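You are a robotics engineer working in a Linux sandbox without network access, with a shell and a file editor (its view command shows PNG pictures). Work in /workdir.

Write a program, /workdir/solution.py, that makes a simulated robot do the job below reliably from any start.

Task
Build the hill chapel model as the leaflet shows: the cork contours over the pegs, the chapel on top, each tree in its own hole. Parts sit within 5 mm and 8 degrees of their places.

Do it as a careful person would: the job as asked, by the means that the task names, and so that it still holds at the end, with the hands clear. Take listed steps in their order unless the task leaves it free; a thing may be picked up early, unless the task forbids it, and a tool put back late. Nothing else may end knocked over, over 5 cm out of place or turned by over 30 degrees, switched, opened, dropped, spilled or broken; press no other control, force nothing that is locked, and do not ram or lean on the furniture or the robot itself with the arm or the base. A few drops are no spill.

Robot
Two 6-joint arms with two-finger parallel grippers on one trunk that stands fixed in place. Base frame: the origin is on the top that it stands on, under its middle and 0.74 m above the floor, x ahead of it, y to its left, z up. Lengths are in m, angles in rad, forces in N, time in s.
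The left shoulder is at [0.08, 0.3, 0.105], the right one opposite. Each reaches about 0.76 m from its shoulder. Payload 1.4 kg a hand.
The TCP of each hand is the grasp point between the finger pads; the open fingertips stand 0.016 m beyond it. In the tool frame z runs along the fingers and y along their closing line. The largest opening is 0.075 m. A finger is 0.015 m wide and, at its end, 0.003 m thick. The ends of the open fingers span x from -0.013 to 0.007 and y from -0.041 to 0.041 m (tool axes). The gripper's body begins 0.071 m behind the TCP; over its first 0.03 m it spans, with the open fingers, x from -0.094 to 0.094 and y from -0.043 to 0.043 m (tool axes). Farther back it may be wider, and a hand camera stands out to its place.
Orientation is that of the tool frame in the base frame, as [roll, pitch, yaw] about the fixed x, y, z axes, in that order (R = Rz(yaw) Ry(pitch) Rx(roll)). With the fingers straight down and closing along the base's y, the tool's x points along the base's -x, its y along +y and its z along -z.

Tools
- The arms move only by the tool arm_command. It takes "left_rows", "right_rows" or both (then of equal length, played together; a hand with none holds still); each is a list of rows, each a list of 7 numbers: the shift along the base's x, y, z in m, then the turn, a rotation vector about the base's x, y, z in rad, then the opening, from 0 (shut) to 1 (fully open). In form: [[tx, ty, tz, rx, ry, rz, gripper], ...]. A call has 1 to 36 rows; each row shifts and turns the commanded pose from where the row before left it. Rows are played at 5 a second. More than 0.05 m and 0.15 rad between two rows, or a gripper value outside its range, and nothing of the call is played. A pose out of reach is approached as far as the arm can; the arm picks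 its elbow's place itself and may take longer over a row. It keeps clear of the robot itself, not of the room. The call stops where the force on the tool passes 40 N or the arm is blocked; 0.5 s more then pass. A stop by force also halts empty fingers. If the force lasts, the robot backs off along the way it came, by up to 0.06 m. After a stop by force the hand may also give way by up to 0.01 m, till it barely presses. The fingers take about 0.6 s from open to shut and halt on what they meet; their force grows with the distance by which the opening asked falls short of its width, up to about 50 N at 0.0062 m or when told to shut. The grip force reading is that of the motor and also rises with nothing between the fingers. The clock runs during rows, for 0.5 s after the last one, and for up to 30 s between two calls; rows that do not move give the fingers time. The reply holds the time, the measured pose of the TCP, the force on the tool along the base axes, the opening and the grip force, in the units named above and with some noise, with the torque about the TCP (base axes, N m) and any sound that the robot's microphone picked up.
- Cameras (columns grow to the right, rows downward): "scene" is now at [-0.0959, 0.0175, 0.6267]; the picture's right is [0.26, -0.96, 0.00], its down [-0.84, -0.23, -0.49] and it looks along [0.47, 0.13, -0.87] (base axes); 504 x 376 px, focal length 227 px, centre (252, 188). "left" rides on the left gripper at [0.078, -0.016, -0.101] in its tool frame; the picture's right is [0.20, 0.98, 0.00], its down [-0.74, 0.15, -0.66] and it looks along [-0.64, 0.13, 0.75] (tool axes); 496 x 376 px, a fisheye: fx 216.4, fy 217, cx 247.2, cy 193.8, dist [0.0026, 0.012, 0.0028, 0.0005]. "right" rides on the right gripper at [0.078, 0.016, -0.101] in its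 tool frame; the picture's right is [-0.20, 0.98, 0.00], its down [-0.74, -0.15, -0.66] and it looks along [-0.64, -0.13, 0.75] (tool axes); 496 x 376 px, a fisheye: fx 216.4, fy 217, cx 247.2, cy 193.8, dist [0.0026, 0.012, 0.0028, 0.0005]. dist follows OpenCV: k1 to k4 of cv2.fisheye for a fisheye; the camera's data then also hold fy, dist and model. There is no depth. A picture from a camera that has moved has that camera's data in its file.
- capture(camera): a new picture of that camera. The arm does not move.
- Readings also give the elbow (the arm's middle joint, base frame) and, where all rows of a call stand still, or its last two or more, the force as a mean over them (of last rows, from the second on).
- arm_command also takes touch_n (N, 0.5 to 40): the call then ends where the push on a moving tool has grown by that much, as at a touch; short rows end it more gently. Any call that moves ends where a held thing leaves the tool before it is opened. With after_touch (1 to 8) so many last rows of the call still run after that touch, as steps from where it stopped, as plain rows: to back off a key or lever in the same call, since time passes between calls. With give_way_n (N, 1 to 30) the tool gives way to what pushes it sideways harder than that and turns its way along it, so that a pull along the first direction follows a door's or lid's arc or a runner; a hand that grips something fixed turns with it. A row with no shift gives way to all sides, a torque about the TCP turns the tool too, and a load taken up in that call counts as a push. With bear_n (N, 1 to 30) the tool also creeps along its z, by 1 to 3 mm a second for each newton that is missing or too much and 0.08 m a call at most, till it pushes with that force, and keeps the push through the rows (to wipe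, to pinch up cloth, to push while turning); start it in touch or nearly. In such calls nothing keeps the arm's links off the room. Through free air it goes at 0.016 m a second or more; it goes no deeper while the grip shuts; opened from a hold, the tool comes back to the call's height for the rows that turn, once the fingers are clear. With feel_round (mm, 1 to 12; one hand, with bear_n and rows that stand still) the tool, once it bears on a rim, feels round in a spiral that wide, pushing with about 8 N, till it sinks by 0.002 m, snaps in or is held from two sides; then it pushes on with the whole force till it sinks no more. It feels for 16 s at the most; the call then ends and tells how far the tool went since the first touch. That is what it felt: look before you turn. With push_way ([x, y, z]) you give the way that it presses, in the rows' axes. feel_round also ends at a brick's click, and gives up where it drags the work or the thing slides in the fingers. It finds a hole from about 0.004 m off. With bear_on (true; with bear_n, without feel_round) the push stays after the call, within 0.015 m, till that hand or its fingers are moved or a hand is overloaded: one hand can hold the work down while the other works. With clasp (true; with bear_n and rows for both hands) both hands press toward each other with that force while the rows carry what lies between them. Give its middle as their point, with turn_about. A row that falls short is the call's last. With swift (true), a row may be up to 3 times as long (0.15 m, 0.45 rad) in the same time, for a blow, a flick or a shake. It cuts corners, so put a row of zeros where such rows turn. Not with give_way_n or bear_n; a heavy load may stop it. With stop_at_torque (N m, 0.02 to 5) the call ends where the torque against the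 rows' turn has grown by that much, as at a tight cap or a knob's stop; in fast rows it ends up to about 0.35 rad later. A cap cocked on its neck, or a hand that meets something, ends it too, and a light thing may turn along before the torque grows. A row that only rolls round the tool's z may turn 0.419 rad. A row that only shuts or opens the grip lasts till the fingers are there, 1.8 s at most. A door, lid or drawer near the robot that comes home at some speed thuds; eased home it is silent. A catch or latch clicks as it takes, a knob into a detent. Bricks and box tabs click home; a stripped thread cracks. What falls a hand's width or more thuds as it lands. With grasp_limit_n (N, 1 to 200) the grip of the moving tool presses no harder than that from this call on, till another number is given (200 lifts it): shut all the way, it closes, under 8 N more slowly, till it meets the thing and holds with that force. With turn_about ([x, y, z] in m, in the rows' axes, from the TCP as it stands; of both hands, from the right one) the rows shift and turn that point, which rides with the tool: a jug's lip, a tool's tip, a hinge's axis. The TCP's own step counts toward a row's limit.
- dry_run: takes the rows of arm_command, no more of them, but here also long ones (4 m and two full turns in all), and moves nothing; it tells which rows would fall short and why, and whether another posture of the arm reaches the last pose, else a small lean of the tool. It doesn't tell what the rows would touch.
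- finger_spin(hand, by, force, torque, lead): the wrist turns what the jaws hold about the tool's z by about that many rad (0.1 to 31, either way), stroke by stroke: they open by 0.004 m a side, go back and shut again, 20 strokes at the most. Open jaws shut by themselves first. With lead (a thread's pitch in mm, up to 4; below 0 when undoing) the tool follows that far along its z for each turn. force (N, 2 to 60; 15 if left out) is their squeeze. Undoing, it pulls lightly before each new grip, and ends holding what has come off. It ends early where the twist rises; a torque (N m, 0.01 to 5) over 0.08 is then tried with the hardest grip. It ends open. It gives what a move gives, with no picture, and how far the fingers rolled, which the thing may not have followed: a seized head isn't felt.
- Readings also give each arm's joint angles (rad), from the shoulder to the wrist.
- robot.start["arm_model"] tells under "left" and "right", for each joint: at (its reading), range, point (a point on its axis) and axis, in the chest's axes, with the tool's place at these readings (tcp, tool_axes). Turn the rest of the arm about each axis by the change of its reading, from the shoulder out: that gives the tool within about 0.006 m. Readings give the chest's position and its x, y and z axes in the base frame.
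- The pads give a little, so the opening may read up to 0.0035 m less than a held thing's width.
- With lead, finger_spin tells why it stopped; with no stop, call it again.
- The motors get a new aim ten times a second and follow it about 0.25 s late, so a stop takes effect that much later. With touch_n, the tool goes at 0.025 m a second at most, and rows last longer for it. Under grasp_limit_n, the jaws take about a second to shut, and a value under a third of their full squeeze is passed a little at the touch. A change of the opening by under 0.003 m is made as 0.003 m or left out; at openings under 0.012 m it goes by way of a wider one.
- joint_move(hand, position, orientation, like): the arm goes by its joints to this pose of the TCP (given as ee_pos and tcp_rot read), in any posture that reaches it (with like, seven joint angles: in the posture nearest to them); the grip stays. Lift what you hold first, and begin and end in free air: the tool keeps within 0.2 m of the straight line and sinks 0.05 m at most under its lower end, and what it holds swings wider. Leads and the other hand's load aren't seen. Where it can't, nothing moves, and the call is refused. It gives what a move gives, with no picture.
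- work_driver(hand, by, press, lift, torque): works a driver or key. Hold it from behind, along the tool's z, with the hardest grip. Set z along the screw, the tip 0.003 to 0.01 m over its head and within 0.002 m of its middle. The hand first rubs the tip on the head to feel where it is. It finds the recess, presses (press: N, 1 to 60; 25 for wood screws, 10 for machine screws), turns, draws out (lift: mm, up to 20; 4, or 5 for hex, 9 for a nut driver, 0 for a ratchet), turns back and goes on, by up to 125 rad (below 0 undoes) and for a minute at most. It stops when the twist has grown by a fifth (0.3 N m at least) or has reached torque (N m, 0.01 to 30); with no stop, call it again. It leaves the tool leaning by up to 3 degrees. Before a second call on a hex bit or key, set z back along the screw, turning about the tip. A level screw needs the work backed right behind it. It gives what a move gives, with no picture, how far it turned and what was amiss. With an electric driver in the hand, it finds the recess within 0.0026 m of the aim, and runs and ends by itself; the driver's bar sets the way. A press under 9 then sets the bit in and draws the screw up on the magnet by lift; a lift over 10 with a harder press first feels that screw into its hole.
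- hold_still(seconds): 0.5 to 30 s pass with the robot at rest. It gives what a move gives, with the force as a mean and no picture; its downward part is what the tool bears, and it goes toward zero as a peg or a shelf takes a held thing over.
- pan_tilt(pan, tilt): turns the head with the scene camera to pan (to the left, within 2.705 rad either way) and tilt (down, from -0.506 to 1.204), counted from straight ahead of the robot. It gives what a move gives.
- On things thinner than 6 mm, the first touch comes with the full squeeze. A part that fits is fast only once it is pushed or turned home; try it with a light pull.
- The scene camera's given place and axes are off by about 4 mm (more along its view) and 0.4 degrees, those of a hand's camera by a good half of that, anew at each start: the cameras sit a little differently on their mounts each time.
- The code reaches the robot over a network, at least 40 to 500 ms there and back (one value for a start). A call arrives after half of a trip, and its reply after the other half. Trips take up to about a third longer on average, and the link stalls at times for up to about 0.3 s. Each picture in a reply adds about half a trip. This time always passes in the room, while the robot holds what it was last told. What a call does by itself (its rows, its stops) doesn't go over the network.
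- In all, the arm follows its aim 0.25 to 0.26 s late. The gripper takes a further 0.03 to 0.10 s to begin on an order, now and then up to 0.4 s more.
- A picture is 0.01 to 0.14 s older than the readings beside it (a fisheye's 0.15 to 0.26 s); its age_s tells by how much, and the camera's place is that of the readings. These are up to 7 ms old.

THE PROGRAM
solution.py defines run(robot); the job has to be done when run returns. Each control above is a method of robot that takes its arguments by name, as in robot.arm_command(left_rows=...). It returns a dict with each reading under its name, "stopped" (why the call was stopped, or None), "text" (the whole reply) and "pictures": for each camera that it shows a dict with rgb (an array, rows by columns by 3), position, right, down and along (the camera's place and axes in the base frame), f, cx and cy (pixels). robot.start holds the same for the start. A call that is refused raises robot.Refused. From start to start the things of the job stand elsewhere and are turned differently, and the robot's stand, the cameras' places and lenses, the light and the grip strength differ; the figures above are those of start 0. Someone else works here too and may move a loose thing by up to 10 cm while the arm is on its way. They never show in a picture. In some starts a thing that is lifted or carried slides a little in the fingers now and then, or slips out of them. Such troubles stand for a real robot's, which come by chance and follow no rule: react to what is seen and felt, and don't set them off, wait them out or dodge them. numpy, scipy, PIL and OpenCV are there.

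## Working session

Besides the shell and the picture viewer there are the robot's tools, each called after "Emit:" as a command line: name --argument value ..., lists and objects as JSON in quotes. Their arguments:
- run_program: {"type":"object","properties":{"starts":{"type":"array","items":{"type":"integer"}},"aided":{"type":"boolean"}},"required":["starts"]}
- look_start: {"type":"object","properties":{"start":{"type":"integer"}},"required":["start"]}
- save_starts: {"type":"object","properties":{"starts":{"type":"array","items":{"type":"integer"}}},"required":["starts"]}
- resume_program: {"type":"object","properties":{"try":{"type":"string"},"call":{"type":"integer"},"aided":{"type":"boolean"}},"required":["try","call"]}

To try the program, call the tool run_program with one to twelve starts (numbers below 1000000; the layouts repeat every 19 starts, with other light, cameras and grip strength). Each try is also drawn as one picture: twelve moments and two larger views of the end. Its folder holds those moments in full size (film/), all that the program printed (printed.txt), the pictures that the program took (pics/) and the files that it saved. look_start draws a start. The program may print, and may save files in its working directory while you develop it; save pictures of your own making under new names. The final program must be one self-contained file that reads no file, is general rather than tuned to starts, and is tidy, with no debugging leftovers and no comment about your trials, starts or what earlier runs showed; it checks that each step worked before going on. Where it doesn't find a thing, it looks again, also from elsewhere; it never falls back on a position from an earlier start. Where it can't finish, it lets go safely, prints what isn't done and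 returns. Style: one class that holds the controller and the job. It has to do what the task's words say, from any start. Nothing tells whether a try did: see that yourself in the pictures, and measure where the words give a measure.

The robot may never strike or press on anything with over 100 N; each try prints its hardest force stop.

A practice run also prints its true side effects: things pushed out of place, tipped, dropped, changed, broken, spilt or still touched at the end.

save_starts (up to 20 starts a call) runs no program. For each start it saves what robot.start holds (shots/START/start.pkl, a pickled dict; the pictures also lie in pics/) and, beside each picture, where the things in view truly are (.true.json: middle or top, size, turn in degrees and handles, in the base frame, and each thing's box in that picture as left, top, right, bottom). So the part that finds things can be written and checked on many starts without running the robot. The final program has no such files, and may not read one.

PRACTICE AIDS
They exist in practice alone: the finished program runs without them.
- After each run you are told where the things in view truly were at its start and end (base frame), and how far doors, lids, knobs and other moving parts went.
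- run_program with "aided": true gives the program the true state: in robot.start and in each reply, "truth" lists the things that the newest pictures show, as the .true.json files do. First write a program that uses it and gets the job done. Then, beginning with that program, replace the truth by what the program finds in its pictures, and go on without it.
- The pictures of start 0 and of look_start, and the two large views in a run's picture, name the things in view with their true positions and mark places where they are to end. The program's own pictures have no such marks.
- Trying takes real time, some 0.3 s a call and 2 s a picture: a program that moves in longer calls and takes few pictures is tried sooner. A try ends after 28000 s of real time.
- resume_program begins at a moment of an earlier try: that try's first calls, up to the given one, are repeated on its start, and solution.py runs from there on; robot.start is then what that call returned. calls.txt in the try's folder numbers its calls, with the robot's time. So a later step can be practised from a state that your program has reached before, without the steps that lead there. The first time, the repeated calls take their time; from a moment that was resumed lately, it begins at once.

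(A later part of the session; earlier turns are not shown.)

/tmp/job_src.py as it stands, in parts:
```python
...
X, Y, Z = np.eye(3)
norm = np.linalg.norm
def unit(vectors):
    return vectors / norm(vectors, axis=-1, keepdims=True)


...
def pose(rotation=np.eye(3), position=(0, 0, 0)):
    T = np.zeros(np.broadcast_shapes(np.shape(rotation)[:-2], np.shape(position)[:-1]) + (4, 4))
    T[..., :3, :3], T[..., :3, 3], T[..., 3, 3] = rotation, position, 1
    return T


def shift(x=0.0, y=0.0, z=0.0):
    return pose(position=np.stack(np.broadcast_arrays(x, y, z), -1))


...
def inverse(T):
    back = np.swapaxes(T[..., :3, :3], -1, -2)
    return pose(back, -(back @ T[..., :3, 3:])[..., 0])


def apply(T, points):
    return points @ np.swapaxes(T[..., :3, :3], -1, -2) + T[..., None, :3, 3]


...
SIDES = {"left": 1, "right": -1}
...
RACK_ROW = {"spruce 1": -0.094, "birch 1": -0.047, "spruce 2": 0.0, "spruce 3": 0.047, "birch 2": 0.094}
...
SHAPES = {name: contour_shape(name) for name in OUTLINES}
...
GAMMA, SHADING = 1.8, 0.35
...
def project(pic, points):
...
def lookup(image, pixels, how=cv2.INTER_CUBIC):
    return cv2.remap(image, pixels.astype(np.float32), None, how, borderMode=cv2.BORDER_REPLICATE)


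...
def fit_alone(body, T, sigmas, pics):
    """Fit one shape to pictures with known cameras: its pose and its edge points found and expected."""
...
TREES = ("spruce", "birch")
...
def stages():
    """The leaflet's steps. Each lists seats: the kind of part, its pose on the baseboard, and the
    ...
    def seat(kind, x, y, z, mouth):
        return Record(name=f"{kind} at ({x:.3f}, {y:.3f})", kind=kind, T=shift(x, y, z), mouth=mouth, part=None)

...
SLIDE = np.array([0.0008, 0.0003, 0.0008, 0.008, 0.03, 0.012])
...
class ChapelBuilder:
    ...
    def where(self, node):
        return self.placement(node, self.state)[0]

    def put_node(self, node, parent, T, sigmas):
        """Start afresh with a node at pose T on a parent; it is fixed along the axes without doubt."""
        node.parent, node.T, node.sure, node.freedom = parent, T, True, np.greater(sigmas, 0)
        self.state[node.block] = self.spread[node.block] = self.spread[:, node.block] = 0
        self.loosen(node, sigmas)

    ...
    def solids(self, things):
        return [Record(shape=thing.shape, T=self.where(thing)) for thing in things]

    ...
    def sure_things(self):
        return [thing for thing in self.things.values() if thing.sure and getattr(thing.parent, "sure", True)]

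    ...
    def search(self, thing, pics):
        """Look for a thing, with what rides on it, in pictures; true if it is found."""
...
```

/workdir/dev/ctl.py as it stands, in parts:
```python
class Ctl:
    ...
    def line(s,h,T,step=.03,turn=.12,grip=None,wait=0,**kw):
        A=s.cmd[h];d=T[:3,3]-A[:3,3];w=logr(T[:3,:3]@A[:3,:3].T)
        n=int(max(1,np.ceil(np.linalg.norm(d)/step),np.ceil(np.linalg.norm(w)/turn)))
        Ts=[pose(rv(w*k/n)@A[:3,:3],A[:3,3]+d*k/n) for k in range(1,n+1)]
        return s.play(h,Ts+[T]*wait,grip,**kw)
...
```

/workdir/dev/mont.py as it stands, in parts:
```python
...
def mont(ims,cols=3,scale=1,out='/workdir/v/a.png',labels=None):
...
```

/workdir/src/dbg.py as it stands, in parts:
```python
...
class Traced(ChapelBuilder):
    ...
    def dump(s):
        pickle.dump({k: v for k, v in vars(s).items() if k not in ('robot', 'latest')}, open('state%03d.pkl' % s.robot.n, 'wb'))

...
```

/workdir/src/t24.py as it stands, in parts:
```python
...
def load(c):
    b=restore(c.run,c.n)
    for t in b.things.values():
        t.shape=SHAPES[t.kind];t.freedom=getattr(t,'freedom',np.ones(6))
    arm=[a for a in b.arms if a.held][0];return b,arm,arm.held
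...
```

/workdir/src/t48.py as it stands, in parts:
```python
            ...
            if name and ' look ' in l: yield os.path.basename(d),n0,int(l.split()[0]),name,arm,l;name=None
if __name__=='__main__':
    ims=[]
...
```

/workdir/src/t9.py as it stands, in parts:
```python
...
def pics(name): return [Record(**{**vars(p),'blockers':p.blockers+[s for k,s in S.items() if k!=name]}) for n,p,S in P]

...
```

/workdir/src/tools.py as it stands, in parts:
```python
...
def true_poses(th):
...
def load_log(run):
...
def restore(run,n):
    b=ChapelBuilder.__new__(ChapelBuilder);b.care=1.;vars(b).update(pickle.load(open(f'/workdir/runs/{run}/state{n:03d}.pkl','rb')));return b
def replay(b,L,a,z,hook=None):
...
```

View /workdir/v/c41.png

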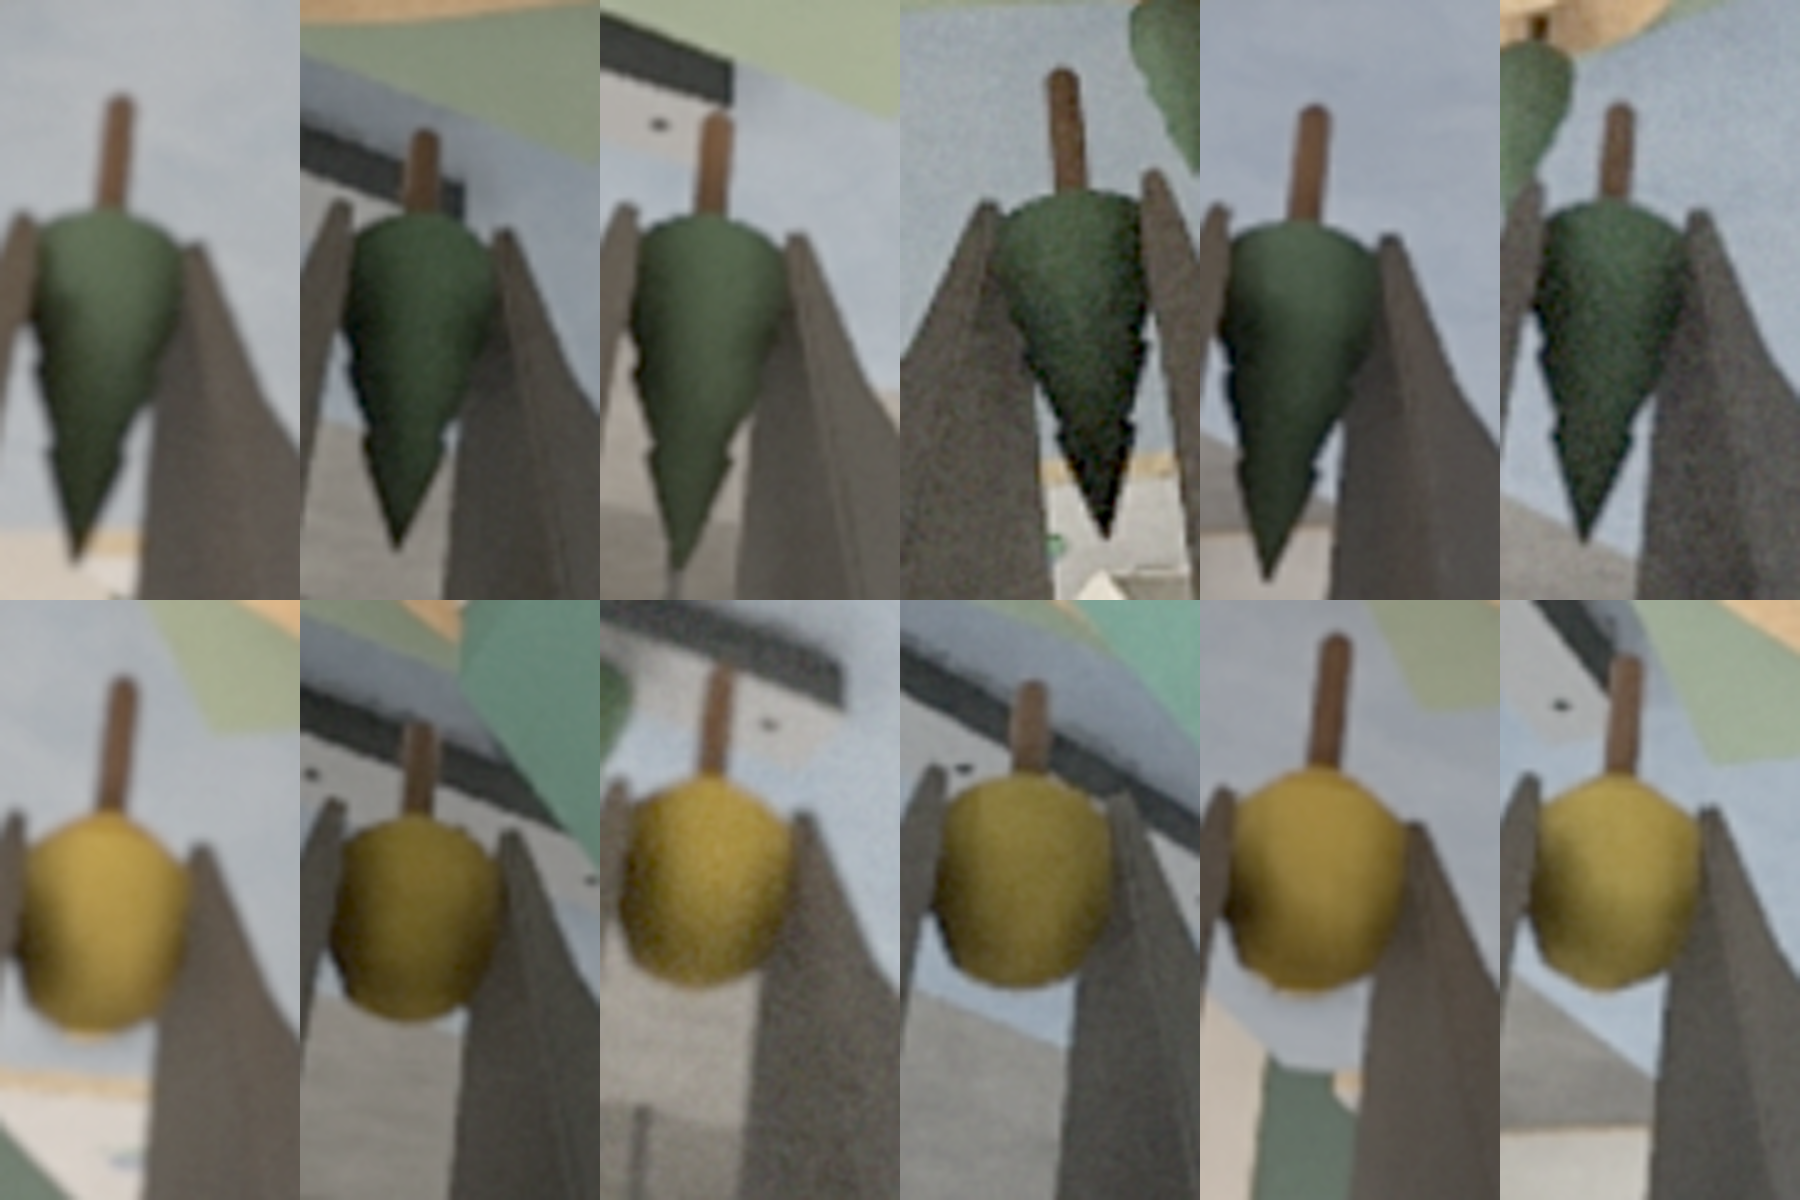

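```bash
cd /workdir/src; cat > t49.py <<'E'
# bias of the held tree against the hole, just before the first insertion (truth - estimate): along ray, across, up
from tools import *
import re
for kind in TREES:
    out=[]
    for d in sorted(sum((glob.glob(f'/workdir/runs/{p}*') for p in sys.argv[1:]),[])):
        L=pickle.load(open(d+'/log.pkl','rb'));k=None;seen=set()
        for l in open(d+'/log.txt'):
            m=re.search(r' put (\w+) %s at \((.*), (.*)\)'%kind,l)
            if m and (m[2],m[3]) not in seen: k=0;arm=m[1];seen.add((m[2],m[3]));seat=min(stages()[-1],key=lambda s:norm(s.T[:2,3]-(float(m[2]),float(m[3]))))
            if k is not None and ' look ' in l:
                k+=1
                if k==3 and '| off' in l:
                    n=int(l.split()[0]);r=L[n][2];off=np.array([float(x) for x in l.split('| off')[1].split()])
                    B=true_poses([x for x in r['truth'] if 'baseboard' in x['name']]).get('baseboard')
                    if B is not None:
                        hole=(B@seat.T)[:3,3];h=.032 if kind=='spruce' else .025
                        x=min((x for x in r['truth'] if kind in x['name']),key=lambda x:norm(x['centre']-hole-(h+.012)*Z))
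                        est=off[:3]/1e3+h*(Z+np.cross(np.radians(off[3:]),Z));e=(x['centre']-hole-est)*1e3
                        ray=hole-r['pictures'][arm]['position'];u=unit(ray*(1,1,0))
                        out.append([e@u,e@np.cross(Z,u)*SIDES[arm],e[2],x['tilt'],norm(off[3:5]),np.degrees(np.arcsin(-unit(ray)[2]))])
                    k=None
    o=np.array(out);print(kind,len(o),'along, across, up, true tilt, est tilt, elevation\n mean',o.mean(0).round(2),'\n sd',o.std(0).round(2))
    for lo,hi in((0,35),(35,45),(45,90)):
        s=o[(o[:,5]>lo)&(o[:,5]<=hi)]
        if len(s): print('  elev',lo,hi,len(s),s.mean(0).round(2))
E
python3 t49.py 018 022
```

```text
spruce 66 along, across, up, true tilt, est tilt, elevation
 mean [ 0.3  -0.27  0.67  4.85  0.6  49.96] 
 sd [0.75 0.49 0.69 1.18 0.27 6.58]
  elev 35 45 8 [-0.81 -0.16  1.25  4.75  0.47 40.51]
  elev 45 90 58 [ 0.45 -0.29  0.59  4.86  0.62 51.27]
birch 43 along, across, up, true tilt, est tilt, elevation
 mean [ 0.14  0.1  -1.24  1.23  0.74 47.15] 
 sd [0.83 0.49 0.43 0.64 0.38 5.41]
  elev 35 45 21 [ 0.29  0.21 -1.25  1.1   0.75 42.15]
  elev 45 90 22 [-0.   -0.   -1.23  1.36  0.74 51.92]
```

```bash
cd /workdir/src; cat > t50.py <<'E'
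# dataset of tree views with poses that don't rest on the tree's own edges
from tools import *
import re
from multiprocessing import Pool
def one(d):
    run=os.path.basename(d);L=load_log(run);out=[];cur=None
    for l in open(d+'/log.txt'):
        w=l.split()
        m=re.search(r' mount ((spruce|birch) \d)',l)
        if m: cur=dict(name=m[1],n=int(w[0]),pinch=None)
        elif cur and ' pinch ' in l: cur['pinch'],cur['arm']=int(w[0])+1,w[3]
        elif cur and cur['pinch'] and ' look ' in l:
            b=restore(run,cur['n']);t=b.things[cur['name']];pics=[];arm=[a for a in b.arms if a.name==cur['arm']][0]
            for x in b.things.values(): x.shape=SHAPES[x.kind]
            if t.parent is b.rack:
                replay(b,L,cur['n'],cur['pinch'],lambda n,pic,r:pics.append((pic,b.where(b.rack),b.solids(x for x in b.sure_things() if x is not t))))
                for pic,R,others in pics[-2:]:
                    pic.blockers=pic.blockers+others
                    T=R@shift(RACK_ROW[t.name],0,.004);out.append(Record(run=run,kind=t.kind,held=False,pic=pic,T=T))
                rel=inverse(b.where(arm))@b.where(b.rack)@shift(RACK_ROW[t.name],0,.004)
                c=apply(rel,.032*Z[None])[0];ax=rel[:3,2];turn=Rotation.align_vectors([unit(ax*(1,0,1))],[ax])[0].as_matrix()
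                rel=pose(turn,c*(1,0,1))@pose(position=-c)@rel
                b.put_node(t,arm,rel,3*SLIDE);arm.held=t;pics=[]
                replay(b,L,cur['pinch'],int(w[0]),lambda n,pic,r:pics.append(pic))
                pic=pics[-1];pic.blockers=pic.blockers+b.solids(x for x in b.sure_things() if x is not t)
                out.append(Record(run=run,kind=t.kind,held=True,pic=pic,T=b.where(arm)@rel))
            cur=None
    for v in out:
        v.pic.rgb=np.uint8(v.pic.rgb);v.pic.light=None;v.pic.edges=v.pic.errors=None
    return out
if __name__=='__main__':
    with Pool(2) as p: V=sum(p.map(one,sorted(glob.glob('/workdir/runs/018*')+glob.glob('/workdir/runs/022*')),1),[])
    pickle.dump(V,open('/tmp/treeviews.pkl','wb'));print(len(V))
E
export OMP_NUM_THREADS=1; time python3 t50.py; ls -la /tmp/treeviews.pkl
```

```text
327
-rw-r--r-- 1 agent agent 204213464 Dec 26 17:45 /tmp/treeviews.pkl
real	0m53.497s
user	1m38.919s
sys	0m4.514s
```

```bash
cd /workdir/src; cat > t51.py <<'E'
from tools import *
def views(kind):
    V=[v for v in pickle.load(open('/tmp/treeviews.pkl','rb')) if v.kind==kind]
    for v in V:
        v.pic.rgb=np.float32(v.pic.rgb);v.pic.light=cv2.GaussianBlur((v.pic.rgb/255)**GAMMA,(0,0),.5)
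        ray=unit(apply(v.T,.032*Z[None])[0]-v.pic.T[:3,3]);v.el=np.degrees(np.arcsin(-ray@v.T[:3,2]));v.side=unit(np.cross(ray,v.T[:3,2]))
    return V
if __name__=='__main__':
  ims=[]
  for kind in TREES:
    V=views(kind)
    for held in(False,True):
        print(kind,held,np.percentile([v.el for v in V if v.held==held],[0,25,50,75,100]).round())
    for held,lo,hi in((False,0,32),(False,32,39),(False,39,60),(True,0,25),(True,25,36),(True,36,60)):
        acc=[];u,z=np.meshgrid(np.arange(-.014,.014,.0001),np.arange(.07,-.008,-.0001))
        for v in V:
            if v.held==held and lo<v.el<=hi:
                T=fit_alone(SHAPES[kind],v.T,np.array([.001,.001,.001,1e-4,1e-4,1e-4]),[v.pic])[0]
                im=lookup(v.pic.light,project(v.pic,T[:3,3]+u[...,None]*v.side+z[...,None]*T[:3,2]));acc.append(im/im.mean())
        im=np.uint8(np.clip(170*np.median(acc,0).clip(0)**.45,0,255))[:,:,::-1].copy() if acc else np.zeros(u.shape+(3,),np.uint8)
        for k in range(0,71,10): cv2.line(im,(0,700-k*10),(12,700-k*10),(0,0,255));
        cv2.putText(im,'%d %d-%d n%d'%(held,lo,hi,len(acc)),(5,15),0,.5,(0,0,255));ims.append(im)
  mont(ims,6,1,'/workdir/v/c42.png')
E
export OMP_NUM_THREADS=1; time python3 t51.py
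```

```text
spruce False [25. 38. 44. 50. 77.]
spruce True [17. 27. 31. 36. 74.]
birch False [28. 39. 46. 49. 57.]
birch True [20. 28. 31. 39. 41.]
real	0m19.174s
user	0m17.629s
sys	0m2.111s
```

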